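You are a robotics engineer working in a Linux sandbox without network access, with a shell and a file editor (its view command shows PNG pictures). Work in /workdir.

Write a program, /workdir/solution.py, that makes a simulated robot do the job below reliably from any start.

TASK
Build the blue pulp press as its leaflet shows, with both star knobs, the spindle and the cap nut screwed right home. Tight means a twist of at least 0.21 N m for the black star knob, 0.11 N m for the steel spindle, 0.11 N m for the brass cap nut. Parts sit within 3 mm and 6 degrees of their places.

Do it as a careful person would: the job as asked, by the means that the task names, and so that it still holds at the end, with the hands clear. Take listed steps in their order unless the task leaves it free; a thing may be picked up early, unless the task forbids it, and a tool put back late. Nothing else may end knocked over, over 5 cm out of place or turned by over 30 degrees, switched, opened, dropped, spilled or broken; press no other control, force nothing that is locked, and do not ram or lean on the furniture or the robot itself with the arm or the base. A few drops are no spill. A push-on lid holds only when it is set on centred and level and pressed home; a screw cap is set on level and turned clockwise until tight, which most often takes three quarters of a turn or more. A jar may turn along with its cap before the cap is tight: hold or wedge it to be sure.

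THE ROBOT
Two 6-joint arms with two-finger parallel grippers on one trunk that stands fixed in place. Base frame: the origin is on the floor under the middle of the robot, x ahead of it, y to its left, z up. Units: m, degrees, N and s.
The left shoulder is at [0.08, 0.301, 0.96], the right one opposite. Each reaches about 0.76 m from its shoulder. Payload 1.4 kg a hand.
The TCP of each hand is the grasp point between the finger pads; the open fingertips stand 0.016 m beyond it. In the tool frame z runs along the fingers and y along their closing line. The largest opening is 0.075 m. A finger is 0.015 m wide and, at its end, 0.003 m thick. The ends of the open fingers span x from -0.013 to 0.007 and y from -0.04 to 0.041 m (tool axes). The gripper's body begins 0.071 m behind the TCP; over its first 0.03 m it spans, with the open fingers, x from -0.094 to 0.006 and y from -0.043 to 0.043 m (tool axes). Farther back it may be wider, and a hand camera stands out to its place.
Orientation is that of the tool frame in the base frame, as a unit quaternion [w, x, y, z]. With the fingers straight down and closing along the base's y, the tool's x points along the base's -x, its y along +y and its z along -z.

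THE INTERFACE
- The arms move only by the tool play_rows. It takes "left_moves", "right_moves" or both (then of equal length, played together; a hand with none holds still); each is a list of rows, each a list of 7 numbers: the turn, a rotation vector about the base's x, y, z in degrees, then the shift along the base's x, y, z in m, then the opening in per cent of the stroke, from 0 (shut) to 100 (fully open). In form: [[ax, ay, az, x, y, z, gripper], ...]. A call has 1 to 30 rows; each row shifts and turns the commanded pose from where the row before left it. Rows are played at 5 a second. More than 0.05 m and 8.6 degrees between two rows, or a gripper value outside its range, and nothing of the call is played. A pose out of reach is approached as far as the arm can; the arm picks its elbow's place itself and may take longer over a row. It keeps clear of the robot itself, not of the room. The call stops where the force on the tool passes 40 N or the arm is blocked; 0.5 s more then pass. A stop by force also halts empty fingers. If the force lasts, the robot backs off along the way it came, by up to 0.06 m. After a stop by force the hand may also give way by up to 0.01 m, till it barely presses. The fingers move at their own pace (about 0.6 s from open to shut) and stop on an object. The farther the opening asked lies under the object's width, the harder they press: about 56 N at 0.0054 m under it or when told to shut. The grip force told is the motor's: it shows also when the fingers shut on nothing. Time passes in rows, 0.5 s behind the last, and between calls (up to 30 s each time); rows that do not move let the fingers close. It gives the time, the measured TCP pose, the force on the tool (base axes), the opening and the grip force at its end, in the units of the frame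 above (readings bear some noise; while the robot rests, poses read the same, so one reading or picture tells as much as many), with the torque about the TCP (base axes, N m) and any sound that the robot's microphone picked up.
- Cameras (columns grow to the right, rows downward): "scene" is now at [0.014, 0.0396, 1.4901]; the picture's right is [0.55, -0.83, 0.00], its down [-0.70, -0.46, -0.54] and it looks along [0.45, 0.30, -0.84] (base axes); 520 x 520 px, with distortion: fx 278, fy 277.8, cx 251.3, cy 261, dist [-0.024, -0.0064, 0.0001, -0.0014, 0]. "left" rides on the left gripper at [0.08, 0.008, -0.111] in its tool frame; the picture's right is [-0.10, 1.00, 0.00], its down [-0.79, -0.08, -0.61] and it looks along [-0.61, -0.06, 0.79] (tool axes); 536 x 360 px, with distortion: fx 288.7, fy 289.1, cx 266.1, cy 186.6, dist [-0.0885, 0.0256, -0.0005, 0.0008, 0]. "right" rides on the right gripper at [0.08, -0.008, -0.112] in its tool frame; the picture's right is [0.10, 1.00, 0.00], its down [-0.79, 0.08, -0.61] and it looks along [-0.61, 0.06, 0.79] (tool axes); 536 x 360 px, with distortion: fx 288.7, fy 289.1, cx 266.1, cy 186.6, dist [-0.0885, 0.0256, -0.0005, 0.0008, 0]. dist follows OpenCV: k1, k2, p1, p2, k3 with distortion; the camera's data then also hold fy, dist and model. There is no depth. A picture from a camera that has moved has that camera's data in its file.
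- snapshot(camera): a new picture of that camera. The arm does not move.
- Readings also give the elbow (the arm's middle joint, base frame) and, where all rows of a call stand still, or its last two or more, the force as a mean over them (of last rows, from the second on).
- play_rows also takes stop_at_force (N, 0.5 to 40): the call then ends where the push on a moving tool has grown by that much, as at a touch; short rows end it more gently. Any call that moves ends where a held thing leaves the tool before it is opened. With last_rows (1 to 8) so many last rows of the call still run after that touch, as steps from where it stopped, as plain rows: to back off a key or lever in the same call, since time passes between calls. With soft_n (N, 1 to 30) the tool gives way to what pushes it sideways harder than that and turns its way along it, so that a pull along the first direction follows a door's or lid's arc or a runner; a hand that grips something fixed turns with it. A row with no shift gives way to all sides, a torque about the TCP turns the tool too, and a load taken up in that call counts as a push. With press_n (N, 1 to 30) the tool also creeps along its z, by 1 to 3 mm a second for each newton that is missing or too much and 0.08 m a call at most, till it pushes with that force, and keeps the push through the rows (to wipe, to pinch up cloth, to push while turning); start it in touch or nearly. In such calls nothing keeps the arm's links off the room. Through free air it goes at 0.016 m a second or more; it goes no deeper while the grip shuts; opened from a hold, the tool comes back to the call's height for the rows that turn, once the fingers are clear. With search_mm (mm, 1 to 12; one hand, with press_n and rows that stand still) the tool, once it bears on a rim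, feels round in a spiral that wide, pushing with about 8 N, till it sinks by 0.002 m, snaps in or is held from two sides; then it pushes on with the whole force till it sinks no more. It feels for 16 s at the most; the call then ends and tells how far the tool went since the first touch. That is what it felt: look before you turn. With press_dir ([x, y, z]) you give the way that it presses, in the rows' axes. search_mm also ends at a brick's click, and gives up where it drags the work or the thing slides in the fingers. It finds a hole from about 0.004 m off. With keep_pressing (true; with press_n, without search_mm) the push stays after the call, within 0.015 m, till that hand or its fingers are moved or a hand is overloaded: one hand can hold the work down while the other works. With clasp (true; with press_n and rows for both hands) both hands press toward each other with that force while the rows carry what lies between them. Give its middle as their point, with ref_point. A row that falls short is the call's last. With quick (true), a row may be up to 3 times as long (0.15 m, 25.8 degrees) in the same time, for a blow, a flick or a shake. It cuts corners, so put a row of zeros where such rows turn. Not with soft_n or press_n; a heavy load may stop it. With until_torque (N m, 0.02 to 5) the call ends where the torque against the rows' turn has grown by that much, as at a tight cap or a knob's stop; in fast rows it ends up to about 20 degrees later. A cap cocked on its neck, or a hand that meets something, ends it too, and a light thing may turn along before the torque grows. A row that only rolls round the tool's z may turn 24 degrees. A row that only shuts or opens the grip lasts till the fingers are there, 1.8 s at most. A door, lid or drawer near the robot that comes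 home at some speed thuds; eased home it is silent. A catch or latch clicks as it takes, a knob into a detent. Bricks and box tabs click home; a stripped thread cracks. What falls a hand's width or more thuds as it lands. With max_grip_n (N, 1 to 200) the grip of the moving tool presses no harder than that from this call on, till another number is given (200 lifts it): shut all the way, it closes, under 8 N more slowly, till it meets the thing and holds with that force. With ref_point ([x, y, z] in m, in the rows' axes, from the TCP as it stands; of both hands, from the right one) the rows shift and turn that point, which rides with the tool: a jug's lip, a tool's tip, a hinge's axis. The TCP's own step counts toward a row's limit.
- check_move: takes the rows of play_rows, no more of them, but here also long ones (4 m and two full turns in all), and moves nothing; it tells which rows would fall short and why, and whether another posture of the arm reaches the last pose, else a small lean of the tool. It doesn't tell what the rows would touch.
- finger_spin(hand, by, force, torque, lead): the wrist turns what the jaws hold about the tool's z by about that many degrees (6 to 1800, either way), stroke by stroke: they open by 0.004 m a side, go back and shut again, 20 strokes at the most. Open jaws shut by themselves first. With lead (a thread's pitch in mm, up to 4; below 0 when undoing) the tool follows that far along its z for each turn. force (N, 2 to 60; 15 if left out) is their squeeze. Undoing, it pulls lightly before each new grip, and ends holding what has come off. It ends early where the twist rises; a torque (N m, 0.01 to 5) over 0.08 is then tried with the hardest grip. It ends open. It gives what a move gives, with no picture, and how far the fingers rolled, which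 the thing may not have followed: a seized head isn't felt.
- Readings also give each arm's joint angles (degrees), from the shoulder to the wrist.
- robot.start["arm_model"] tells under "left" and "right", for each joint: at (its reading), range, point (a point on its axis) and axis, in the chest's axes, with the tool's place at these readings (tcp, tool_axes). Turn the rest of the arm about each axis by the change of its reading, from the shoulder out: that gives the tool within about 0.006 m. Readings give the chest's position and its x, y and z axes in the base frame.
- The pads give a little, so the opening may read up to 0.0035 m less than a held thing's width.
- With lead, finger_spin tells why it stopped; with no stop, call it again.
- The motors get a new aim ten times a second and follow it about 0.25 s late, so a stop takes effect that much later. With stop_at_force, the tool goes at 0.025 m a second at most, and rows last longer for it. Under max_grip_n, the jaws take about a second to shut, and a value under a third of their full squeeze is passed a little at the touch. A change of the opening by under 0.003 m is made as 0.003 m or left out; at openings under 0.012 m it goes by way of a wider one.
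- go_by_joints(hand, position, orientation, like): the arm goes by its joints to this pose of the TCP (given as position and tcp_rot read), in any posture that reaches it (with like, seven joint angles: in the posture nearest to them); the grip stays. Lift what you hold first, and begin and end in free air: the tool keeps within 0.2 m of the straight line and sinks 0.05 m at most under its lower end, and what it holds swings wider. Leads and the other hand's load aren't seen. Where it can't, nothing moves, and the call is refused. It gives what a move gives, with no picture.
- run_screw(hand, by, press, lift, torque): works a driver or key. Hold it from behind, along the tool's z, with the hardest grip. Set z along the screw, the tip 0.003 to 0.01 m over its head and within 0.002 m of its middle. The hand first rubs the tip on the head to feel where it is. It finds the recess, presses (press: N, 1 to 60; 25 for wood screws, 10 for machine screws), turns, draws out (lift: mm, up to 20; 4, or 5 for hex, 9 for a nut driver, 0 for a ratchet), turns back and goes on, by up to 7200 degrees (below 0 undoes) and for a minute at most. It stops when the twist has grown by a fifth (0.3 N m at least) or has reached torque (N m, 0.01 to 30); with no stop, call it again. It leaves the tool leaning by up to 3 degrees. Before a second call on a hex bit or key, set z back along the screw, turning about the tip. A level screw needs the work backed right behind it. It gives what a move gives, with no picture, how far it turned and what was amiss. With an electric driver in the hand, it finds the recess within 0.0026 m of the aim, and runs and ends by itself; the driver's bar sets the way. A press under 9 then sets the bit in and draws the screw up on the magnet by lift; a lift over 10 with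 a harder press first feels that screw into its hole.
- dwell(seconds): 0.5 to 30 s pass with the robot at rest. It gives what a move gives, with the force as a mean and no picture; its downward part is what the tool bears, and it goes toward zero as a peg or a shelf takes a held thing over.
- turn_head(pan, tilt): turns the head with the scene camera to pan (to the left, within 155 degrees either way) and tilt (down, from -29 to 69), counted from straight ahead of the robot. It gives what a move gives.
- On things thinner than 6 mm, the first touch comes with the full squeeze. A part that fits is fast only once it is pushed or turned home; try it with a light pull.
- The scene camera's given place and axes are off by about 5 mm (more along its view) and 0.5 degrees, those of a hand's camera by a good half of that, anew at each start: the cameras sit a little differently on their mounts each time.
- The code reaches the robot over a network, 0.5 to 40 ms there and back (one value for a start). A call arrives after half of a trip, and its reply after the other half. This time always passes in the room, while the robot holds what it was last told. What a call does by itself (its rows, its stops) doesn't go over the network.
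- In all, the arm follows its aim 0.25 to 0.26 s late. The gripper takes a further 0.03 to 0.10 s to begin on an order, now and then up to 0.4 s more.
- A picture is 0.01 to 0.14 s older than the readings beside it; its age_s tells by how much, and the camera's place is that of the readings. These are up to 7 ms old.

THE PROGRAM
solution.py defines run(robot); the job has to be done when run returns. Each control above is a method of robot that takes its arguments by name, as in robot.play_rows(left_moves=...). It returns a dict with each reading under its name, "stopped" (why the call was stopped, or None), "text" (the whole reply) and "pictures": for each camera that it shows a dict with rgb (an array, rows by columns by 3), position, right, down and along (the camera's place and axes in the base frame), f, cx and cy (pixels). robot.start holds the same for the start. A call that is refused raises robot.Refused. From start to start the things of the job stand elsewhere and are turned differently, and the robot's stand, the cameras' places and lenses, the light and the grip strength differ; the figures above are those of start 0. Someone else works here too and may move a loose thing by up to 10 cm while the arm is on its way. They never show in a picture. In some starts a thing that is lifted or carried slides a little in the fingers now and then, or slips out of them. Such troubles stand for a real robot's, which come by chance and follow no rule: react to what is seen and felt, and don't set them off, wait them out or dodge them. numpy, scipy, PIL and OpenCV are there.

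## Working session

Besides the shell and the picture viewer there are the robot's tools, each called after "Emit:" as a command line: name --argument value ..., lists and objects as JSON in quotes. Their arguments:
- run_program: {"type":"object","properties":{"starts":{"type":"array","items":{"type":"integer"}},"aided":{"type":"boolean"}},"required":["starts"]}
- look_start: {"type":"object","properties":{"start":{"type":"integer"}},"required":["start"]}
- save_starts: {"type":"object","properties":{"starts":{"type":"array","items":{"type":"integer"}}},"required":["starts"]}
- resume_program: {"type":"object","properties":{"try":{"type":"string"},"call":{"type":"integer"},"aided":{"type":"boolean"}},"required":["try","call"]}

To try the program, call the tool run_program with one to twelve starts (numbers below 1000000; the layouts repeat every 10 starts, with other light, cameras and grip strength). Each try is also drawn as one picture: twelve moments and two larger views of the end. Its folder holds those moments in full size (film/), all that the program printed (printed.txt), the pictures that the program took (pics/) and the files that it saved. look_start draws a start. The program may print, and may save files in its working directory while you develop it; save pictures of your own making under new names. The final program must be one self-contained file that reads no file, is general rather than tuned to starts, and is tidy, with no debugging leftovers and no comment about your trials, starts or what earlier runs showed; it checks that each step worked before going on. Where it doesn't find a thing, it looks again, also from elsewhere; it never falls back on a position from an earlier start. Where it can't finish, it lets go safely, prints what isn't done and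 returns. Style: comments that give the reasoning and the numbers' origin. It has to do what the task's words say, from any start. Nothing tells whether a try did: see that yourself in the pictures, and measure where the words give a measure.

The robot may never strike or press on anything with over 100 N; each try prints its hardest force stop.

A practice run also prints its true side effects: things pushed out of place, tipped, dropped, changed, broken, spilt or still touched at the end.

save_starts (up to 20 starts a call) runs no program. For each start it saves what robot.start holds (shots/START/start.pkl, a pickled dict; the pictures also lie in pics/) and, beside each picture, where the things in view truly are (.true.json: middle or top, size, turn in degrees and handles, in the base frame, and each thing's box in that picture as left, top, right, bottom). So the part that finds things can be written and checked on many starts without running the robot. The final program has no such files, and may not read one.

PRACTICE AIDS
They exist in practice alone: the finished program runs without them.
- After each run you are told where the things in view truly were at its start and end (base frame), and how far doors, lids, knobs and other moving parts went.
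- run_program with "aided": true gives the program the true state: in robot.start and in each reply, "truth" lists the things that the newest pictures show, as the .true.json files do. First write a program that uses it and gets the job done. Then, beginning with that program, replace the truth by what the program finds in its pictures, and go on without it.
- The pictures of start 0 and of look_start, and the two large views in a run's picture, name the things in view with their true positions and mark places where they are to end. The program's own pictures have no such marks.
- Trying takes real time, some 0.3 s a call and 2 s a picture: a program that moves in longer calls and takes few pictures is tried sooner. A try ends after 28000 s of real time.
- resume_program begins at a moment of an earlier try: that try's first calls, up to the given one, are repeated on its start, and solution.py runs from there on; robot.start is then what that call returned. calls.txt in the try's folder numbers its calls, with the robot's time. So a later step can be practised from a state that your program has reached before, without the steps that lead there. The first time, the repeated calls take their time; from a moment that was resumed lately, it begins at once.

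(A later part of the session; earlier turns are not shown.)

Emit:
run_program --starts '[130,131,132,133,134,135,136,137,138,139]' --aided true

```text
start 130: the program ran to its end; ended at 2811 s after 1528 calls; force stops 0; side effects: none; picture: runs/028_start130/film.png
truly, at the start (base frame, m): white drip cup middle [0.15, 0.497, 0.756], turned 153.0 degrees; steel juice dish middle [0.208, 0.415, 0.751], turned -49.0 degrees; white drain disc middle [0.268, 0.284, 0.747], turned -45.0 degrees; steel press basket middle [0.422, 0.522, 0.77], turned -129.0 degrees; wooden ram middle [0.294, 0.58, 0.77], turned 126.0 degrees; steel pillar middle [0.435, 0.216, 0.78], turned 61.0 degrees; steel pillar middle [0.475, 0.473, 0.78], turned -34.0 degrees; blue yoke middle [0.39, 0.174, 0.751], turned 125.0 degrees; red hand wheel middle [0.521, 0.064, 0.752], turned -29.0 degrees; black star knob middle [0.639, 0.194, 0.75], turned 64.0 degrees; black star knob middle [0.547, 0.185, 0.75], turned -79.0 degrees; steel spindle middle [0.571, 0.36, 0.755], turned 88.0 degrees; brass cap nut middle [0.647, 0.305, 0.75], turned 17.0 degrees; blue press base middle [0.389, 0.361, 0.828], turned -45.0 degrees; wooden parts holder middle [0.52, 0.265, 0.763], turned -45.0 degrees; orange bottle middle [0.051, 0.56, 0.78], turned -58.0 degrees
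truly, at the end (base frame, m): white drip cup middle [0.352, 0.323, 0.768], turned 37.0 degrees; steel juice dish middle [0.4, 0.372, 0.803], turned -49.0 degrees; steel press basket middle [0.41, 0.381, 0.826], turned -138.0 degrees; wooden ram middle [0.409, 0.382, 0.84], turned 100.0 degrees; steel pillar middle [0.463, 0.329, 0.842], turned 107.0 degrees; steel pillar middle [0.357, 0.434, 0.842], turned 28.0 degrees; blue yoke middle [0.41, 0.382, 0.893], turned 135.0 degrees; red hand wheel middle [0.409, 0.382, 0.936], turned 32.0 degrees; black star knob middle [0.463, 0.329, 0.91], turned 17.0 degrees; black star knob middle [0.357, 0.435, 0.91], turned -119.0 degrees; steel spindle middle [0.41, 0.382, 0.915], turned -108.0 degrees; brass cap nut middle [0.41, 0.382, 0.958], turned 69.0 degrees; blue press base middle [0.389, 0.361, 0.828], turned -45.0 degrees
The cup won't go in; trying again
The press is built.

start 131: the program ran to its end; ended at 2707 s after 1426 calls; force stops 0; side effects: none; picture: runs/028_start131/film.png
truly, at the start (base frame, m): white drip cup middle [0.524, 0.176, 0.756], turned -126.0 degrees; steel juice dish middle [0.348, 0.139, 0.751], turned -38.0 degrees; white drain disc middle [0.341, -0.029, 0.747], turned -80.0 degrees; steel press basket middle [0.488, 0.05, 0.77], turned -118.0 degrees; wooden ram middle [0.61, 0.119, 0.77], turned 91.0 degrees; steel pillar middle [0.632, -0.111, 0.78], turned 50.0 degrees; steel pillar middle [0.669, -0.431, 0.78], turned -2.0 degrees; blue yoke middle [0.32, -0.203, 0.751], turned 100.0 degrees; red hand wheel middle [0.376, -0.469, 0.752], turned -169.0 degrees; black star knob middle [0.388, -0.346, 0.75], turned -22.0 degrees; black star knob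 middle [0.617, -0.459, 0.75], turned -128.0 degrees; steel spindle middle [0.615, -0.276, 0.755], turned 53.0 degrees; brass cap nut middle [0.52, -0.344, 0.75], turned -54.0 degrees; orange bottle middle [0.382, 0.26, 0.78], turned -103.0 degrees; yellow bottle middle [0.454, 0.26, 0.78], turned -89.0 degrees; green bottle middle [0.346, 0.324, 0.78], turned -110.0 degrees
truly, at the end (base frame, m): white drip cup middle [0.429, -0.12, 0.768], turned -164.0 degrees; steel juice dish middle [0.496, -0.12, 0.803], turned -90.0 degrees; steel press basket middle [0.51, -0.119, 0.826], turned -88.0 degrees; wooden ram middle [0.511, -0.119, 0.84], turned 61.0 degrees; steel pillar middle [0.51, -0.045, 0.842], turned 26.0 degrees; steel pillar middle [0.51, -0.196, 0.842], turned -1.0 degrees; blue yoke middle [0.51, -0.12, 0.893], turned -90.0 degrees; red hand wheel middle [0.511, -0.12, 0.936], turned -62.0 degrees; black star knob middle [0.51, -0.045, 0.91], turned 138.0 degrees; black star knob middle [0.51, -0.195, 0.91], turned -74.0 degrees; steel spindle middle [0.51, -0.12, 0.915], turned 89.0 degrees; brass cap nut middle [0.51, -0.12, 0.958], turned 7.0 degrees; green bottle middle [0.346, 0.324, 0.78], turned -110.0 degrees; orange bottle middle [0.382, 0.26, 0.78], turned -103.0 degrees; purple bottle middle [0.418, 0.324, 0.78], turned -96.0 degrees; yellow bottle middle [0.454, 0.26, 0.78], turned -89.0 degrees
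The wheel is not where it was; trying again
The press is built.

start 132: the program ran to its end; ended at 2947 s after 1499 calls; force stops 0; side effects: none; picture: runs/028_start132/film.png
truly, at the start (base frame, m): white drip cup middle [0.532, 0.23, 0.756], turned 104.0 degrees; steel juice dish middle [0.408, 0.15, 0.751], turned -176.0 degrees; white drain disc middle [0.369, -0.002, 0.747], turned 88.0 degrees; steel press basket middle [0.513, 0.135, 0.77], turned -82.0 degrees; wooden ram middle [0.627, 0.131, 0.77], turned 153.0 degrees; steel pillar middle [0.533, -0.422, 0.78], turned -94.0 degrees; steel pillar middle [0.614, -0.318, 0.78], turned -168.0 degrees; blue yoke middle [0.395, -0.187, 0.751], turned -83.0 degrees; red hand wheel middle [0.423, -0.383, 0.752], turned 37.0 degrees; black star knob middle [0.476, -0.293, 0.75], turned 96.0 degrees; black star knob middle [0.537, -0.294, 0.75], turned -72.0 degrees; steel spindle middle [0.74, -0.087, 0.754], turned 140.0 degrees; brass cap nut middle [0.61, -0.364, 0.75], turned 51.0 degrees; green bottle middle [0.396, 0.374, 0.78], turned -110.0 degrees; orange bottle middle [0.432, 0.31, 0.78], turned -103.0 degrees; purple bottle middle [0.468, 0.374, 0.78], turned -96.0 degrees
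truly, at the end (base frame, m): white drip cup middle [0.478, -0.07, 0.768], turned 75.0 degrees; steel juice dish middle [0.546, -0.069, 0.803], turned -90.0 degrees; steel press basket middle [0.56, -0.069, 0.826], turned -134.0 degrees; wooden ram middle [0.56, -0.069, 0.84], turned 132.0 degrees; steel pillar middle [0.559, -0.145, 0.842], turned -18.0 degrees; steel pillar middle [0.56, 0.005, 0.842], turned -110.0 degrees; blue yoke middle [0.56, -0.07, 0.893], turned -90.0 degrees; red hand wheel middle [0.561, -0.07, 0.936], turned 128.0 degrees; black star knob middle [0.56, 0.005, 0.91], turned 148.0 degrees; black star knob middle [0.56, -0.145, 0.91], turned -27.0 degrees; steel spindle middle [0.56, -0.07, 0.915], turned 98.0 degrees; brass cap nut middle [0.56, -0.07, 0.958], turned 102.0 degrees; green bottle middle [0.396, 0.374, 0.78], turned -110.0 degrees; orange bottle middle [0.432, 0.31, 0.78], turned -103.0 degrees
The ram is not where it was; trying again
The fingers missed the knob; trying again
The press is built.

start 133: the program ran to its end; ended at 2780 s after 1453 calls; force stops 0; side effects: none; picture: runs/028_start133/film.png
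truly, at the start (base frame, m): white drip cup middle [0.509, 0.188, 0.756], turned -80.0 degrees; steel juice dish middle [0.394, 0.116, 0.751], turned -161.0 degrees; white drain disc middle [0.34, -0.103, 0.747], turned -6.0 degrees; steel press basket middle [0.524, 0.086, 0.77], turned -90.0 degrees; wooden ram middle [0.626, 0.243, 0.77], turned -139.0 degrees; steel pillar middle [0.349, -0.176, 0.78], turned -95.0 degrees; steel pillar middle [0.61, -0.304, 0.78], turned 170.0 degrees; blue yoke middle [0.353, -0.386, 0.751], turned -87.0 degrees; red hand wheel middle [0.661, -0.38, 0.752], turned -15.0 degrees; black star knob middle [0.412, -0.342, 0.75], turned -84.0 degrees; black star knob middle [0.497, -0.388, 0.75], turned -163.0 degrees; steel spindle middle [0.522, -0.238, 0.762], turned 27.0 degrees; brass cap nut middle [0.48, -0.458, 0.75], turned -127.0 degrees; green bottle middle [0.346, 0.374, 0.78], turned -110.0 degrees; orange bottle middle [0.382, 0.31, 0.78], turned -103.0 degrees; purple bottle middle [0.418, 0.374, 0.78], turned -96.0 degrees
truly, at the end (base frame, m): white drip cup middle [0.428, -0.07, 0.768], turned 63.0 degrees; steel juice dish middle [0.495, -0.07, 0.803], turned -91.0 degrees; steel press basket middle [0.509, -0.071, 0.826], turned -30.0 degrees; wooden ram middle [0.51, -0.072, 0.84], turned 158.0 degrees; steel pillar middle [0.51, 0.005, 0.842], turned -43.0 degrees; steel pillar middle [0.509, -0.145, 0.842], turned -175.0 degrees; blue yoke middle [0.51, -0.07, 0.893], turned 90.0 degrees; red hand wheel middle [0.51, -0.07, 0.936], turned 11.0 degrees; black star knob middle [0.51, 0.005, 0.91], turned 27.0 degrees; black star knob middle [0.51, -0.145, 0.91], turned -46.0 degrees; steel spindle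 middle [0.51, -0.07, 0.915], turned 97.0 degrees; brass cap nut middle [0.51, -0.07, 0.958], turned -19.0 degrees; green bottle middle [0.346, 0.374, 0.78], turned -110.0 degrees; orange bottle middle [0.382, 0.31, 0.78], turned -103.0 degrees; purple bottle middle [0.418, 0.374, 0.78], turned -96.0 degrees; yellow bottle middle [0.454, 0.31, 0.78], turned -89.0 degrees
The fingers don't get round the spindle; trying again
The press is built.

start 134: the program ran to its end; ended at 2821 s after 1508 calls; force stops 0; side effects: none; picture: runs/028_start134/film.png
truly, at the start (base frame, m): white drip cup middle [0.674, 0.211, 0.756], turned 176.0 degrees; steel juice dish middle [0.354, 0.253, 0.751], turned -7.0 degrees; white drain disc middle [0.393, 0.135, 0.747], turned -108.0 degrees; steel press basket middle [0.499, 0.167, 0.77], turned -115.0 degrees; wooden ram middle [0.623, 0.124, 0.77], turned -59.0 degrees; steel pillar middle [0.375, -0.267, 0.78], turned -172.0 degrees; steel pillar middle [0.54, -0.283, 0.78], turned 89.0 degrees; blue yoke middle [0.353, -0.122, 0.751], turned -93.0 degrees; red hand wheel middle [0.378, -0.354, 0.752], turned 112.0 degrees; black star knob middle [0.467, -0.241, 0.75], turned -179.0 degrees; black star knob middle [0.573, -0.385, 0.75], turned -144.0 degrees; steel spindle middle [0.628, -0.234, 0.755], turned 86.0 degrees; brass cap nut middle [0.634, -0.331, 0.75], turned -14.0 degrees; green bottle middle [0.346, 0.424, 0.78], turned -110.0 degrees; orange bottle middle [0.382, 0.36, 0.78], turned -103.0 degrees; purple bottle middle [0.418, 0.424, 0.78], turned -96.0 degrees
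truly, at the end (base frame, m): white drip cup middle [0.428, -0.019, 0.768], turned -176.0 degrees; steel juice dish middle [0.496, -0.02, 0.803], turned -88.0 degrees; steel press basket middle [0.51, -0.019, 0.826], turned -52.0 degrees; wooden ram middle [0.509, -0.019, 0.84], turned -79.0 degrees; steel pillar middle [0.511, 0.055, 0.842], turned -90.0 degrees; steel pillar middle [0.509, -0.095, 0.842], turned 148.0 degrees; blue yoke middle [0.51, -0.019, 0.893], turned -90.0 degrees; red hand wheel middle [0.51, -0.019, 0.936], turned -156.0 degrees; black star knob middle [0.51, 0.055, 0.91], turned 129.0 degrees; black star knob middle [0.51, -0.095, 0.91], turned -55.0 degrees; steel spindle middle [0.51, -0.019, 0.915], turned 113.0 degrees; brass cap nut middle [0.51, -0.019, 0.958], turned 33.0 degrees; green bottle middle [0.346, 0.424, 0.78], turned -110.0 degrees; orange bottle middle [0.382, 0.36, 0.78], turned -103.0 degrees; purple bottle middle [0.418, 0.424, 0.78], turned -96.0 degrees; yellow bottle middle [0.454, 0.36, 0.78], turned -89.0 degrees
The press is built.

start 135: the program ran to its end; ended at 3080 s after 1673 calls; force stops 0; side effects: none; picture: runs/028_start135/film.png
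truly, at the start (base frame, m): white drip cup middle [0.451, 0.283, 0.756], turned 4.0 degrees; steel juice dish middle [0.402, 0.171, 0.751], turned 62.0 degrees; white drain disc middle [0.33, 0.027, 0.747], turned -89.0 degrees; steel press basket middle [0.582, 0.152, 0.77], turned -3.0 degrees; wooden ram middle [0.608, 0.273, 0.77], turned -44.0 degrees; steel pillar middle [0.402, -0.148, 0.78], turned -43.0 degrees; steel pillar middle [0.627, -0.054, 0.78], turned -95.0 degrees; blue yoke middle [0.335, -0.122, 0.751], turned -83.0 degrees; red hand wheel middle [0.369, -0.343, 0.752], turned -61.0 degrees; black star knob middle [0.458, -0.258, 0.75], turned 3.0 degrees; black star knob middle [0.53, -0.29, 0.75], turned 30.0 degrees; steel spindle middle [0.63, -0.213, 0.755], turned -85.0 degrees; brass cap nut middle [0.538, -0.375, 0.75], turned 37.0 degrees; wooden parts holder middle [0.505, -0.18, 0.763], turned -90.0 degrees; blue press base middle [0.481, -0.02, 0.828], turned -90.0 degrees; orange bottle middle [0.382, 0.36, 0.78], turned -103.0 degrees
truly, at the end (base frame, m): white drip cup middle [0.427, -0.02, 0.768], turned -51.0 degrees; steel juice dish middle [0.495, -0.02, 0.803], turned -90.0 degrees; steel press basket middle [0.51, -0.019, 0.826], turned 28.0 degrees; wooden ram middle [0.51, -0.02, 0.84], turned -97.0 degrees; steel pillar middle [0.51, -0.095, 0.842], turned 16.0 degrees; steel pillar middle [0.51, 0.056, 0.842], turned -96.0 degrees; blue yoke middle [0.51, -0.02, 0.893], turned -91.0 degrees; red hand wheel middle [0.509, -0.02, 0.936], turned -2.0 degrees; black star knob middle [0.51, 0.055, 0.91], turned 97.0 degrees; black star knob middle [0.51, -0.095, 0.91], turned 107.0 degrees; steel spindle middle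 [0.51, -0.02, 0.915], turned 75.0 degrees; brass cap nut middle [0.51, -0.02, 0.958], turned 135.0 degrees; orange bottle middle [0.382, 0.36, 0.78], turned -103.0 degrees; green bottle middle [0.346, 0.424, 0.78], turned -110.0 degrees; purple bottle middle [0.418, 0.424, 0.78], turned -96.0 degrees; yellow bottle middle [0.454, 0.36, 0.78], turned -89.0 degrees
The spindle is not where it was; trying again
The fingers missed the nut; trying again
The fingers missed the nut; trying again
The press is built.

start 136: the program ran to its end; ended at 2418 s after 1259 calls; force stops 0; side effects: none; picture: runs/028_start136/film.png
truly, at the start (base frame, m): white drip cup middle [0.401, 0.273, 0.756], turned -165.0 degrees; steel juice dish middle [0.397, 0.395, 0.751], turned 168.0 degrees; white drain disc middle [0.327, 0.187, 0.747], turned -89.0 degrees; steel press basket middle [0.511, 0.287, 0.77], turned -93.0 degrees; wooden ram middle [0.535, 0.427, 0.77], turned -176.0 degrees; steel pillar middle [0.647, 0.128, 0.78], turned -80.0 degrees; steel pillar middle [0.346, -0.144, 0.78], turned -25.0 degrees; blue yoke middle [0.346, 0.008, 0.751], turned -92.0 degrees; red hand wheel middle [0.6, -0.221, 0.752], turned -80.0 degrees; black star knob middle [0.403, -0.233, 0.75], turned 136.0 degrees; black star knob middle [0.566, -0.134, 0.75], turned -120.0 degrees; steel spindle middle [0.635, -0.06, 0.755], turned 172.0 degrees; brass cap nut middle [0.642, -0.129, 0.75], turned 169.0 degrees; blue press base middle [0.481, 0.13, 0.828], turned -90.0 degrees; wooden parts holder middle [0.463, -0.041, 0.763], turned -81.0 degrees; orange bottle middle [0.382, 0.51, 0.78], turned -103.0 degrees
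truly, at the end (base frame, m): white drip cup middle [0.427, 0.129, 0.768], turned -42.0 degrees; steel juice dish middle [0.495, 0.13, 0.803], turned -90.0 degrees; steel press basket middle [0.51, 0.129, 0.826], turned 160.0 degrees; wooden ram middle [0.511, 0.129, 0.84], turned 165.0 degrees; steel pillar middle [0.51, 0.206, 0.842], turned -81.0 degrees; steel pillar middle [0.509, 0.055, 0.842], turned 36.0 degrees; blue yoke middle [0.51, 0.129, 0.893], turned -90.0 degrees; red hand wheel middle [0.6, -0.221, 0.752], turned -80.0 degrees; black star knob middle [0.403, -0.233, 0.75], turned 136.0 degrees; black star knob middle [0.51, 0.205, 0.91], turned 1.0 degrees; steel spindle middle [0.635, -0.06, 0.755], turned 172.0 degrees; brass cap nut middle [0.642, -0.129, 0.75], turned 169.0 degrees
The knob is not seen in its place; trying again
The knob is nowhere to be seen; trying again
The knob is not seen in its place; trying again
The knob is nowhere to be seen; trying again
The knob is nowhere to be seen; trying again
The knob is nowhere to be seen; trying again
The knob is not where it was; trying again
The knob is nowhere to be seen; trying again
Not done: knob, knob, spindle, wheel, nut

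start 137: the program ran to its end; ended at 2793 s after 1491 calls; force stops 0; side effects: none; picture: runs/028_start137/film.png
truly, at the start (base frame, m): white drip cup middle [0.656, 0.257, 0.756], turned 130.0 degrees; steel juice dish middle [0.338, 0.242, 0.751], turned -132.0 degrees; white drain disc middle [0.345, 0.086, 0.747], turned -115.0 degrees; steel press basket middle [0.476, 0.185, 0.77], turned -167.0 degrees; wooden ram middle [0.512, 0.308, 0.77], turned 81.0 degrees; steel pillar middle [0.503, -0.17, 0.78], turned 39.0 degrees; steel pillar middle [0.597, 0.052, 0.78], turned -100.0 degrees; blue yoke middle [0.329, -0.063, 0.751], turned -91.0 degrees; red hand wheel middle [0.364, -0.28, 0.752], turned -97.0 degrees; black star knob middle [0.468, -0.343, 0.75], turned -132.0 degrees; black star knob middle [0.488, -0.278, 0.75], turned -18.0 degrees; steel spindle middle [0.608, -0.123, 0.755], turned -104.0 degrees; brass cap nut middle [0.485, -0.216, 0.75], turned 117.0 degrees; wooden parts holder middle [0.505, -0.13, 0.763], turned -90.0 degrees; blue press base middle [0.481, 0.03, 0.828], turned -90.0 degrees; orange bottle middle [0.382, 0.41, 0.78], turned -103.0 degrees
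truly, at the end (base frame, m): white drip cup middle [0.427, 0.031, 0.768], turned 130.0 degrees; steel juice dish middle [0.495, 0.03, 0.803], turned -90.0 degrees; steel press basket middle [0.509, 0.03, 0.826], turned -136.0 degrees; wooden ram middle [0.509, 0.029, 0.84], turned 21.0 degrees; steel pillar middle [0.509, -0.045, 0.842], turned 106.0 degrees; steel pillar middle [0.51, 0.105, 0.842], turned -88.0 degrees; blue yoke middle [0.51, 0.03, 0.893], turned -90.0 degrees; red hand wheel middle [0.51, 0.03, 0.936], turned -20.0 degrees; black star knob middle [0.51, -0.045, 0.91], turned -37.0 degrees; black star knob middle [0.51, 0.105, 0.91], turned 56.0 degrees; steel spindle middle [0.51, 0.03, 0.915], turned 165.0 degrees; brass cap nut middle [0.51, 0.03, 0.958], turned 94.0 degrees; orange bottle middle [0.382, 0.41, 0.78], turned -103.0 degrees; green bottle middle [0.346, 0.474, 0.78], turned -110.0 degrees
The nut is not where it was; trying again
The press is built.

start 138: the program ran to its end; ended at 2849 s after 1464 calls; force stops 0; side effects: none; picture: runs/028_start138/film.png
truly, at the start (base frame, m): white drip cup middle [0.582, 0.022, 0.756], turned 13.0 degrees; steel juice dish middle [0.399, 0.115, 0.751], turned 80.0 degrees; white drain disc middle [0.388, 0.001, 0.747], turned -82.0 degrees; steel press basket middle [0.538, 0.128, 0.77], turned 45.0 degrees; wooden ram middle [0.691, 0.187, 0.77], turned -34.0 degrees; steel pillar middle [0.418, -0.176, 0.78], turned -103.0 degrees; steel pillar middle [0.355, -0.125, 0.78], turned 2.0 degrees; blue yoke middle [0.358, -0.315, 0.751], turned 83.0 degrees; red hand wheel middle [0.464, -0.47, 0.752], turned -127.0 degrees; black star knob middle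 [0.483, -0.368, 0.75], turned -20.0 degrees; black star knob middle [0.447, -0.289, 0.75], turned 84.0 degrees; steel spindle middle [0.661, -0.271, 0.755], turned -5.0 degrees; green bottle middle [0.396, 0.324, 0.78], turned -110.0 degrees; brown carton back bottom flap middle [0.414, 0.48, 0.751], turned to 0.0 degrees (shut 90.0, open 0.0); purple bottle middle [0.468, 0.324, 0.78], turned -96.0 degrees; orange bottle middle [0.432, 0.26, 0.78], turned -103.0 degrees
truly, at the end (base frame, m): white drip cup middle [0.478, -0.119, 0.768], turned 13.0 degrees; steel juice dish middle [0.545, -0.121, 0.803], turned -90.0 degrees; steel press basket middle [0.559, -0.12, 0.826], turned -7.0 degrees; wooden ram middle [0.56, -0.122, 0.84], turned -72.0 degrees; steel pillar middle [0.559, -0.195, 0.842], turned -52.0 degrees; steel pillar middle [0.56, -0.044, 0.842], turned 38.0 degrees; blue yoke middle [0.56, -0.12, 0.893], turned 90.0 degrees; red hand wheel middle [0.56, -0.12, 0.936], turned -34.0 degrees; black star knob middle [0.56, -0.195, 0.91], turned 39.0 degrees; black star knob middle [0.56, -0.045, 0.91], turned 143.0 degrees; steel spindle middle [0.56, -0.12, 0.915], turned -107.0 degrees; brass cap nut middle [0.56, -0.12, 0.958], turned -90.0 degrees; green bottle middle [0.396, 0.324, 0.78], turned -110.0 degrees; orange bottle middle [0.432, 0.26, 0.78], turned -103.0 degrees; purple bottle middle [0.468, 0.324, 0.78], turned -96.0 degrees
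truly, parts that move: brown carton back bottom flap turns from 90 (shut) to 0 (open) degrees: 0 at the start, 0 to 0 on the way, 0 at the end
The spindle is not where it was; trying again
The press is built.

start 139: the program ran to its end; ended at 2837 s after 1501 calls; force stops 0; side effects: none; picture: runs/028_start139/film.png
truly, at the start (base frame, m): white drip cup middle [0.505, 0.437, 0.756], turned -136.0 degrees; steel juice dish middle [0.265, 0.357, 0.751], turned -67.0 degrees; white drain disc middle [0.307, 0.243, 0.747], turned -42.0 degrees; steel press basket middle [0.378, 0.435, 0.77], turned -45.0 degrees; wooden ram middle [0.34, 0.568, 0.77], turned -36.0 degrees; steel pillar middle [0.444, 0.048, 0.78], turned 75.0 degrees; steel pillar middle [0.328, 0.172, 0.78], turned -39.0 degrees; blue yoke middle [0.443, 0.13, 0.751], turned -41.0 degrees; red hand wheel middle [0.783, 0.227, 0.752], turned -94.0 degrees; black star knob middle [0.688, 0.064, 0.75], turned 40.0 degrees; black star knob middle [0.658, 0.298, 0.75], turned -43.0 degrees; steel spindle middle [0.551, 0.193, 0.754], turned -105.0 degrees; brass cap nut middle [0.617, 0.108, 0.75], turned -79.0 degrees; blue press base middle [0.46, 0.29, 0.828], turned -45.0 degrees; purple bottle middle [0.102, 0.56, 0.78], turned -51.0 degrees; green bottle middle [0.051, 0.509, 0.78], turned -65.0 degrees
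truly, at the end (base frame, m): white drip cup middle [0.422, 0.253, 0.768], turned 4.0 degrees; steel juice dish middle [0.47, 0.3, 0.803], turned -44.0 degrees; steel press basket middle [0.479, 0.31, 0.826], turned -127.0 degrees; wooden ram middle [0.479, 0.31, 0.84], turned -27.0 degrees; steel pillar middle [0.533, 0.258, 0.842], turned 113.0 degrees; steel pillar middle [0.427, 0.364, 0.842], turned 21.0 degrees; blue yoke middle [0.48, 0.311, 0.893], turned -45.0 degrees; red hand wheel middle [0.48, 0.31, 0.936], turned -102.0 degrees; black star knob middle [0.534, 0.258, 0.91], turned 32.0 degrees; black star knob middle [0.428, 0.364, 0.91], turned -67.0 degrees; steel spindle middle [0.48, 0.311, 0.915], turned 163.0 degrees; brass cap nut middle [0.48, 0.311, 0.958], turned -30.0 degrees; orange bottle middle [0.122, 0.489, 0.78], turned -58.0 degrees
The cup is not where it was; trying again
The press is built.
```

```bash
cd /workdir; grep -n "checkpoint" runs/028_start136/dev.txt; awk '/checkpoint yoke/{f=1} f' runs/028_start136/dev.txt | cut -c1-200 | head -220
```

```text
18:== checkpoint survey 72 t 168.8 wall 523 cpu 100 MB 384
39:== checkpoint cup 113 t 249.8 wall 617 cpu 112 MB 393
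58:== checkpoint dish 159 t 323.9 wall 696 cpu 118 MB 393
77:== checkpoint disc 198 t 385.8 wall 763 cpu 124 MB 393
96:== checkpoint basket 250 t 466.3 wall 853 cpu 133 MB 393
115:== checkpoint ram 295 t 541.0 wall 930 cpu 140 MB 447
140:== checkpoint pillar 347 t 622.0 wall 1059 cpu 145 MB 447
162:== checkpoint pillar 396 t 695.9 wall 1170 cpu 151 MB 447
181:== checkpoint yoke 443 t 765.8 wall 1287 cpu 158 MB 447
== checkpoint yoke 443 t 765.8 wall 1287 cpu 158 MB 447
[443] staging 0.39 0.50 0.86
[443] plan knob 0.81 1 20 67.50 0.0000 False
[450] eye #60 0.65 1.00
[452] eye #61 0.64 1.00
   trim [[-3.7,-1.6,-1.1 0.2,-0.3,2.5]] rot [ 0.3 -0.4  0.1]
   trim [[-0.1,-0.9,-2.1 0.2,-0.8,-1.1]] rot [-0.1  0.2 -0. ]
[458] grip [ 0.2 -0.2 -2.5  0.7  1.3  2.9] 0.0320
[460] hold #62 0.60 0.60 0.53 [ 0.6 -2.6  1.4 -3.2 -0.1  2.4] inhand [-0.4 -0.1 12.5] 17.70
   trim [[1.9,0.3,1.0]] rot [-0.2 -0.1 -0.1]
[468] plan knob 0.86 0 -25 300.00 187.50 True
[474] eye #63 0.87 1.00
[476] eye #64 0.80 1.00
   trim [[0.1,0.2,-1.2]] rot [ 0.1 -0.   0. ]
   trim [[-0.7,1.6,-2.1 -0.4,1.1,-1.7 -0.7,1.5,-2.2 -0.1,0.6,-1.2]] rot [ 0.3  0.1 -0.1]
[483] grip [-0.3 -0.1 -0.3  0.2 -0.8  1.9] 0.0320
[485] hold #65 0.61 0.78 0.69 [-0.5 -1.4  1.1 -1.9 -0.5  0.9] inhand [-1.9 -0.5 11. ] -26.20
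[489] hold #66 0.80 0.77 0.72 [ 0.  -0.7 -0.1 -0.3  0.   0.2] inhand [-2.  -0.5 11.2] -26.90
[494] sight #67 0.58 0.58 inhand [0.  0.2 7.5] -28.70
   trim [[-0.4,0.0,-2.6 -0.2,0.3,-2.2]] rot [-0.1  0.4  0.2]
[499] sight #68 0.58 0.68 inhand [0.6 0.4 6.3] -29.10
[499] miss [-0.5  0.2  0.5  0.7 -0.8 -2.3]
   trim [[0.7,-0.8,-2.3 0.8,-0.7,-1.1 -0.2,-0.6,-1.8 0.2,0.6,-1.5 0.4,0.5,-1.2 -0.0,0.6,-1.7 -0.1,0.0,-0.9]] rot [-0.3 -0.9 -1.3]
[508] sight #69 0.65 0.55 inhand [1.8 0.5 4.2] -29.30
[508] miss [-1.5 -1.  -0.9 -0.2 -1.2 -2.4]
   trim [[-0.2,-1.2,-2.4 -0.8,-1.3,-2.6 -0.8,-1.1,-2.4 -0.5,-0.1,-2.2 -0.0,-0.0,-1.7]] rot [-1.5 -0.8 -0.4]
[515] sight #70 0.59 0.64 inhand [1.2 0.4 5.4] -29.20
[515] miss [-0.2 -0.6 -1.5 -0.3  0.7 -1.3]
[516] depth -0.0002 [  0.8  -0.5 111.8   0.2   1.3 -16.2]
   trim [[1.3,0.7,1.3 0.1,0.4,-1.4]] rot [ 0.1 -0.4 -0.9]
[522] sight #71 0.57 0.62 inhand [1.6 0.5 4.6] -29.40
[522] miss [ 0.6 -0.3 -0.2  0.3  0.8 -1.2]
   trim [[0.3,0.8,-1.2 0.4,0.7,-0.7 -0.3,-0.8,-1.1 0.1,-0.6,-0.5 0.2,-0.6,-0.3 -0.2,-0.5,-0.5 -0.4,0.9,-1.6 0.2,1.0,-0.4 0.2,1.0,-0.7 -0.2,0.7,-1.0 -0.3,0.1,-0.5]] rot [ 0.7 -0.4 -0.6]
[535] sight #72 0.51 0.51 inhand [2.1 0.6 3.5] -29.30
[535] miss [ 3.6 -0.1 -0.7  0.  -0.8 -0.7]
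   trim [[0.0,-0.8,-0.7 -0.3,-0.7,-1.1 0.1,-0.4,-0.2 -0.6,-0.6,-0.9 -0.0,0.7,-0.9 0.2,0.7,-0.7 0.1,0.4,-1.1 0.2,0.1,-0.8 0.2,0.1,-0.8 -0.8,-0.1,-1.5 -0.6,-0.0,-1.0 -0.3,0.1,-0.2 -0.6,0.0,-1.1]] rot [ 
[550] sight #73 0.52 0.55 inhand [1.9 0.5 3.9] -29.50
[550] miss [ 3.4  0.3 -0.3  0.2 -1.  -1. ]
[551] depth -0.0004 [  2.3   4.  113.    0.4   0.4 -16.4]
[553] hold #74 0.69 0.87 0.75 [ 0.2  1.5 -0.3  3.2  0.  -0.1] inhand [4.8 0.5 3.7] -28.00
   trim [[-1.2,-0.3,0.8 -0.9,-0.3,0.2 0.3,-0.1,0.7]] rot [-0.1  0.7  1.3]
[559] sight #75 0.55 0.72 inhand [4.5 0.5 4. ] -27.70
[559] miss [-0.1  0.8  2.   0.2 -1.8  2.4]
   trim [[0.2,-1.8,2.4 -0.7,-1.2,0.3 -0.1,-1.0,1.1 0.0,0.7,0.3 0.5,0.7,1.0 0.4,0.7,1.0 -0.6,0.2,-0.2 -0.2,-1.3,0.7 -0.5,-1.3,0.6 -0.3,-1.1,0.7 -0.5,-0.9,0.3 -0.6,-1.0,-0.2 0.3,0.8,0.6]] rot [-0.2  1.3
[574] sight #76 0.59 0.77 inhand [5.1 0.5 3.3] -27.60
[574] miss [-0.7  1.3  1.4  0.4  1.4  0.7]
   trim [[0.4,1.4,0.7 -0.2,1.3,-0.3 -0.2,1.0,-0.3 0.2,1.0,0.2 -0.4,-0.6,-0.0 0.1,-0.5,0.3 0.1,-0.1,0.2]] rot [-0.7  1.3  1.3]
[583] sight #77 0.60 0.76 inhand [5.  0.5 3.4] -27.90
[583] miss [-1.5  1.4  1.3 -0.1  0.5  0.1]
[584] depth 0.0007 [ -2.2  -0.6 114.7   0.2   1.5 -15.3]
[590] sight #78 0.55 0.76 inhand [4.8 0.5 3.6] -26.90
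   trim [[0.2,0.3,-1.0]] rot [-0.1  0.   0.3]
[594] sight #79 0.58 0.72 inhand [4.1 0.6 4.7] -26.60
[594] miss [-0.1  0.2  1.4 -0.2  0.7 -0.3]
   trim [[-0.2,0.7,-0.3 -0.4,0.3,-0.5]] rot [-0.2  0.4  1.5]
[598] sight #80 0.59 0.73 inhand [4.  0.6 4.8] -26.20
[598] miss [ 0.1  0.4  2.  -0.1  0.6 -0.9]
[599] depth -0.0007 [ -0.1   0.6 115.4  -0.2   1.3 -16.7]
[601] hold #81 0.92 0.66 0.57 [ 0.7 -0.3 -1.5  0.4 -0.1 -0.7] inhand [4.5 0.5 4.2] -26.50
   trim [[-0.4,0.0,1.8]] rot [0. 0. 0.]
[605] sight #82 0.57 0.70 inhand [4.4 0.5 4.1] -26.20
[605] miss [ 0.7  0.  -0.3  0.  -0.5  2. ]
[606] depth -0.0009 [  0.3   1.3 113.    0.1  -0.7 -16.9]
   trim [[0.6,-0.3,-2.9 0.4,-0.3,-1.6]] rot [ 1.3  0.1 -1. ]
[611] sight #83 0.60 0.68 inhand [4.3 0.5 4.4] -25.40
[611] miss [ 1.9  0.3 -0.3 -0.  -0.1 -1.9]
[612] depth -0.0008 [  1.5   2.4 113.   -1.1   1.1 -16.8]
[614] hold #84 0.87 0.67 0.67 [ 0.2 -0.7 -0.5  0.1  0.  -0.5] inhand [4.6 0.5 4. ] -26.10
   trim [[-2.5,0.8,-2.3 -2.1,0.7,-1.8 -1.9,0.5,-2.1 0.1,-0.4,0.1]] rot [1.6 1.4 2. ]
[620] sight #85 0.59 0.70 inhand [4.2 0.4 4.6] -25.60
[620] miss [ 1.9  1.5  2.7 -0.3  0.6 -0. ]
[621] depth -0.0009 [ -0.1   3.4 116.    0.5   1.7 -16.9]
   trim [[0.4,-0.0,-2.1 0.6,-0.2,-1.3 -0.1,-0.3,-0.8 -0.0,-0.2,-0.4 -0.6,-0.3,-1.5 0.2,-0.2,-0.6 -0.5,-0.4,-1.5 -0.0,-0.5,-0.5 -0.2,-0.4,-0.4 -0.3,-0.4,-0.6 -0.8,-0.2,-1.0 0.0,-0.1,0.8 -0.6,-0.2,-0.5]
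[637] sight #86 0.57 0.66 inhand [3.5 0.3 6.3] -25.40
[637] miss [ 2.6  1.3  6.1 -0.4  0.2  2.6]
[638] depth 0.0007 [  0.4   4.1 119.4  -1.    3.2 -15.3]
[640] hold #87 0.72 0.67 0.66 [ 1.  -1.4 -2.1 -0.1  0.2 -0.9] inhand [3.8 0.5 5.6] -26.80
   trim [[-1.5,-0.3,-1.9 -0.6,-0.2,-0.7 -0.6,-0.0,0.7 -0.3,-0.0,-0.1]] rot [-0.4  1.2  1.8]
[647] sight #88 0.45 0.69 inhand [2.9 0.7 7.5] -27.40
[647] miss [ 0.8  1.2 -0.  -0.7 -0.1  2.1]
   trim [[-0.7,-0.1,2.1 -0.9,-0.1,1.6 -0.2,-0.0,1.5]] rot [0.7 2.  1.2]
[652] sight #89 0.49 0.69 inhand [2.4 0.7 8.3] -27.20
[652] miss [ 0.8  2.   1.3  0.5 -1.1  2. ]
   trim [[0.5,-1.1,2.0 -0.7,-1.3,0.4 0.2,-1.2,0.9 -0.1,0.2,1.6]] rot [0.8 2.  1. ]
[658] sight #90 0.54 0.72 inhand [1.8 0.8 9.1] -26.60
[658] miss [ 0.9  2.2  2.1 -0.2  0.1  2.1]
[659] depth 0.0039 [ -1.4   2.2 115.4   0.7  -1.7 -12.1]
   trim [[-0.9,-0.4,0.0 -1.0,-0.4,-1.0 0.0,-0.3,0.0]] rot [0.5 0.9 0.9]
[664] seat [ -0.1   1.3 114.4  -0.3   0.8 -11.4]
[669] sight #91 0.51 0.21
[669] set knob [-0.88 -1.22 -2.55] 1.44 -114.24 0.21
   truth [([0.403, -0.233, 0.75], 136.0, 0), ([0.679, 0.038, 0.756], -63.0, 90)]
[669] mishap the knob is not seen in its place
[679] at seat #92 0.0546 0.12 0.16 0.0854 0.12 [   0.6   -0.7 -119.2   -1.     0.5    3.5]
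[687] spot knob 
[687] again #93 False
[687] spot knob 0 0.27 0 0.29 0 0.14 0 0.15 90 0.12 90 0.0760 90 0.41 90 0.0489 180 0.24 180 0.18 180 0.12 43 0.14 43 0.11 43 0.25 43 0.0705
[687] again #94 False
[691] spot knob 
[691] again #95 False
[691] spot knob 0 0.27 0 0.29 0 0.14 0 0.15 90 0.12 90 0.0760 90 0.41 90 0.0489 180 0.24 180 0.18 180 0.12 43 0.14 43 0.11 43 0.25 43 0.0705
[691] again #96 False
[715] spot knob 0 0.21 0 0.24 0 0.38 0 0.17 90 0.17 90 0.0928 90 0.17 90 0.11 180 0.0952 180 0.0880 180 0.20 180 0.19 43 0.14 43 0.18 43 0.11 43 0.12
[715] again #97 False
[715] spot knob 0 0.39 0 0.21 0 0.24 0 0.38 90 0.38 90 0.17 90 0.0928 90 0.17 180 0.0952 180 0.0880 180 0.19 43 0.27 43 0.14 43 0.18 43 0.11
[715] again #98 False
[740] spot knob 0 0.19 0 0.36 0 0.0962 0 0.0848 90 0.12 90 0.13 90 0.0972 90 0.12 180 0.0486 180 0.11 180 0.0592 180 0.0215 43 0.0980 43 0.0522 43 0.10 43 0.10
[740] again #99 False
[740] spot knob 0 0.36 0 0.19 0 0.25 0 0.36 90 0.43 90 0.12 90 0.21 90 0.13 180 0.0486 180 0.22 180 0.11 43 0.30 43 0.23 43 0.0980 43 0.0522
[740] again #100 False
   truth [([0.403, -0.233, 0.75], 136.0, 0), ([0.679, 0.038, 0.756], -63.0, 90)] believed [0.51, 0.213, 0.906]
[740] mishap the knob is nowhere to be seen
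[748] at seat #101 0.15 0.21 0.18 0.18 0.19 [   0.3   -0.6 -108.9   -1.5   -0.1    4.9]
[755] spot knob 0 0.34 90 0.19 90 0.24 180 0.18 180 0.26 43 0.16 43 0.34 43 0.0288 43 0.0428
[755] again #102 False
[755] spot knob 0 0.17 0 0.0840 0 0.53 0 0.0404 90 0.36 90 0.20 90 0.0230 90 0.0323 180 0.12 180 0.17 180 0.26 43 0.16 43 0.22 43 0.16 43 0.16
[755] again #103 True
   truth [([0.403, -0.233, 0.75], 136.0, 0), ([0.679, 0.038, 0.756], -63.0, 90)] believed [0.682, 0.052, 0.743]
[755] rake False -0.34 -56.00 22.00 -0.0000 25.00 42.00 -51.00 18.00 -7.00 8.00
[755] rake False -0.61 -56.00 22.00 -0.0000 -27.00 39.00 62.00 16.00 -8.00 9.00
[755] rake False 0.0546 -52.00 47.00 -0.0000 17.00 42.00 -47.00 21.00 -5.00 9.00
[755] rake False -0.36 -52.00 47.00 -0.0000 -23.00 37.00 72.00 24.00 -10.00 9.00
[755] rake False -0.62 -70.00 2.00 -0.0000 15.00 38.00 -65.00 15.00 -7.00 9.00
[755] rake False -0.69 -70.00 2.00 -0.0000 -15.00 41.00 38.00 15.00 9.00 9.00
[755] rake False 0.33 -38.00 70.00 -0.0000 15.00 40.00 -61.00 28.00 -7.00 9.00
[755] rake False 0.33 -38.00 70.00 -0.0000 -30.00 38.00 77.00 28.00 -8.00 9.00
[755] rake False -0.58 -76.00 -25.00 -0.0000 26.00 34.00 -72.00 19.00 10.00 9.00
[755] rake False -0.69 -76.00 -25.00 -0.0000 -28.00 48.00 26.00 17.00 4.00 9.00
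[755] rake False -0.27 -55.00 -43.00 -0.0000 19.00 37.00 -55.00 23.00 9.00 9.00
[755] rake False -0.37 -55.00 -43.00 -0.0000 -29.00 46.00 22.00 18.00 3.00 8.00
[762] eye #104 0.50 0.91
   trim [[-1.9,-6.5,-1.8 -0.7,-0.7,-2.6]] rot [0.2 0.6 0.5]
[765] eye #105 0.52 0.92
   trim [[-2.0,-3.3,3.7 2.4,-2.5,10.3 1.9,-1.7,7.9 -0.2,1.0,-0.4]] rot [0.6 0.5 0.6]
   trim [[-4.2,0.8,-2.4 -1.8,0.6,0.3 -1.6,0.3,-0.7 5.5,-3.0,14.0 4.0,-2.2,10.1]] rot [-0.7 -0.8  0.1]
[776] hooked [-0.9 -1.2  0.1  5.7 -3.   1.5]
[777] raked [ 0.2  0.2  0.3 -0.6  1.   1.2]
[790] spot knob 0 0.41 0 0.15 0 0.17 0 0.25 90 0.41 90 0.16 90 0.23 90 0.25 180 0.30 180 0.23 180 0.23 180 0.17 43 0.30 43 0.16 43 0.21 43 0.0652
[790] again #106 False
[790] spot knob 0 0.41 0 0.15 0 0.17 0 0.25 90 0.41 90 0.16 90 0.25 90 0.19 180 0.30 180 0.23 43 0.30 43 0.16 43 0.0906 43 0.21
[790] again #107 False
[794] spot knob 0 0.32 0 0.18 0 0.16 0 0.16 90 0.18 90 0.34 90 0.13 90 0.16 180 0.22 180 0.13 180 0.13 180 0.0919 43 0.26 43 0.19 43 0.19 43 0.12
[794] again #108 False
[794] spot knob 0 0.32 0 0.18 0 0.16 0 0.16 90 0.54 90 0.21 90 0.13 90 0.14 180 0.22 180 0.13 180 0.13 180 0.0919 43 0.26 43 0.19 43 0.10 43 0.17
[794] again #109 True
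   truth [([0.403, -0.233, 0.75], 136.0, 0), ([0.644, 0.108, 0.757], 116.0, 90)] believed [0.647, 0.114, 0.748]
[794] rake False 0.88 -38.00 12.00 -0.0000 -5.00 25.00 -115.00 28.00 6.00 7.00
[799] eye #110 0.53 1.00
   trim [[2.4,1.1,2.8 1.3,1.3,1.0 1.9,1.2,2.4 -2.8,2.0,-5.5 -1.2,1.7,-2.2 -1.8,0.2,-2.5]] rot [-0.5  0.5 -0.7]
[806] eye #111 0.75 1.00
   trim [[-1.6,1.6,0.7 -1.6,1.7,0.0 5.0,-1.1,7.8 3.2,-0.7,4.5 -1.0,-0.2,-0.8]] rot [-0.4 -0.  -0.3]
   trim [[0.8,0.8,-0.1]] rot [-0.1 -0.1  0.2]
[814] hooked [-0.3 -0.9  0.2  4.4  0.  -2.8]
[815] raked [-0.4 -0.3  0.2  4.  -0.2  3.7]
[829] spot knob 0 0.29 0 0.23 0 0.16 0 0.27 90 0.18 90 0.12 90 0.33 90 0.55 180 0.30 180 0.18 180 0.17 180 0.19 43 0.24 43 0.10 43 0.27 43 0.14
[829] again #112 True
   truth [([0.403, -0.233, 0.75], 136.0, 0), ([0.635, 0.094, 0.756], 115.0, 90)] believed [0.632, 0.098, 0.748]
[829] staging 0.0000 0.0641 0.58
[829] plan knob 0.0318 1 500 112.50 90.00 False
[834] eye #113 0.40 1.00
[836] eye #114 0.37 1.00
   trim [[-3.6,-1.2,-3.4 -0.1,-1.3,0.3]] rot [ 0.1 -0.1  2.3]
   trim [[-2.1,-0.3,-9.7 0.9,-2.1,-7.5 2.4,-0.0,-1.7 2.5,0.4,-1.4 1.9,0.3,-1.3 1.7,0.2,-1.1 1.4,0.3,-0.7]] rot [1.4 1.1 1.9]
[847] grip [-10.1  -6.1  -1.9  -1.9   1.    2.9] 0.0323
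[849] hold #115 0.52 0.60 0.51 [-4.3 -0.3  5.4  0.4 -0.9 -2.3] inhand [-1.8 -0.4 15.6] 140.90
   trim [[2.5,2.1,2.5]] rot [ 0.4 -0.7  0.1]
[858] staging 0.35 0.32 0.61
[858] plan knob 0.35 0 -55 270.00 195.00 True
[863] eye #116 0.65 1.00
[865] eye #117 0.59 1.00
   trim [[-1.1,-1.2,-0.7]] rot [ 0.1  0.3 -2.1]
   trim [[2.2,-2.1,0.9 1.4,-1.9,0.7 1.4,-1.9,0.7 1.7,-1.6,0.5 0.5,-0.7,-0.4]] rot [-0.2  0.1  0.7]
[873] grip [ 0.8  9.9 -0.7  0.3  0.8  0.8] 0.0323
[875] hold #118 0.73 0.78 0.70 [-0.6 -2.1  0.4  1.6 -0.  -5.3] inhand [1.6 0.  4.1] -57.20
[880] hold #119 0.75 0.77 0.71 [-1.9 -1.   1.2  1.4  0.1 -1.3] inhand [3.1 0.2 3. ] -58.20
[884] sight #120 0.73 0.66 inhand [2.1 0.1 4.3] -57.90
   trim [[0.1,-0.5,0.6 -0.4,-0.6,1.0 -1.1,-0.7,0.5 -1.0,-0.5,0.6 -0.5,-0.4,0.7 0.1,-0.2,0.7 0.6,-0.2,1.2 -0.3,-0.1,0.1]] rot [-0.4  1.5  0.8]
[895] sight #121 0.73 0.70 inhand [2.8 0.1 3.4] -58.00
[895] miss [-0.5  1.6  1.4 -1.1 -0.8 -1.4]
   trim [[-1.1,-0.8,-1.4 -0.8,-0.6,-0.5 -0.9,-0.7,-0.5 -0.0,0.3,1.3]] rot [0.  1.9 2. ]
[901] sight #122 0.72 0.66 inhand [2.9 0.2 3.2] -58.40
[901] miss [-0.4  1.9  1.6  0.  -0.2  1.2]
[902] depth 0.0050 [ -1.3   0.9  87.2   0.4  -0.1 -11. ]
   trim [[0.4,-0.1,0.0]] rot [-0.3  1.4  1.7]
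[904] seat [ -1.1   1.2  87.3   0.5   0.1 -10.5]
[909] sight #123 0.74 0.30
[909] set knob [-0.37  0.07  0.21] 0.27 -85.61 0.30
   truth [([0.403, -0.233, 0.75], 136.0, 0), ([0.51, 0.205, 0.91], 1.0, 180)]
[909] mishap the knob is not seen in its place
[920] at seat #124 0.36 0.39 0.31 0.29 0.35 [ -0.4   0.1 -89.4  -0.7   0.8   5.5]
[926] spot knob 
[926] again #125 False
[926] spot knob 
[926] again #126 False
[929] spot knob 
[929] again #127 False
[929] spot knob 
[929] again #128 False
[953] spot knob 0 0.26 0 0.27 0 0.15 0 0.13 90 0.10 90 0.18 90 0.18 90 0.20 180 0.18 180 0.0882 180 0.0678 180 0.11 43 0.11 43 0.18 43 0.28 43 0.25
[953] again #129 False
[953] spot knob 0 0.26 0 0.27 0 0.15 0 0.13 90 0.10 90 0.18 90 0.18 90 0.20 180 0.18 180 0.0882 180 0.0678 180 0.11 43 0.11 43 0.18 43 0.28 43 0.25
[953] again #130 False
[977] spot knob 0 0.26 0 0.15 0 0.13 0 0.24 90 0.17 90 0.11 90 0.13 90 0.21 180 0.11 180 0.13 180 0.0786 180 0.0831 43 0.23 43 0.21 43 0.15 43 0.18
[977] again #131 False
[977] spot knob 0 0.26 0 0.15 0 0.13 0 0.24 90 0.17 90 0.11 90 0.13 90 0.21 180 0.11 180 0.13 180 0.0786 180 0.0831 43 0.23 43 0.21 43 0.15 43 0.18
[977] again #132 False
   truth [([0.403, -0.233, 0.75], 136.0, 0), ([0.51, 0.205, 0.91], 1.0, 180)] believed [0.51, 0.213, 0.908]
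[977] mishap the knob is nowhere to be seen
[984] at seat #133 0.37 0.38 0.37 0.27 0.35 [  0.5  -0.5 -88.9  -1.2   0.7   5.8]
[990] spot knob 90 0.0611 90 0.0964 43 0.0513 43 0.0804 43 0.12 43 0.0566
[990] again #134 False
[990] spot knob 90 0.0611 90 0.0964 43 0.0513 43 0.0804 43 0.12 43 0.0566
[990] again #135 False
[993] spot knob 43 0.0404
[993] again #136 False
[993] spot knob 43 0.0404
[993] again #137 False
[1017] spot knob 0 0.16 0 0.26 0 0.14 0 0.14 90 0.18 90 0.15 90 0.0988 90 0.14 180 0.0995 180 0.0845 180 0.10 180 0.0422 43 0.13 43 0.12 43 0.0122 43 0.11
[1017] again #138 False
[1017] spot knob 0 0.16 0 0.26 0 0.14 0 0.14 90 0.18 90 0.15 90 0.0988 90 0.14 180 0.0995 180 0.0845 180 0.10 180 0.0422 43 0.13 43 0.12 43 0.0122
```

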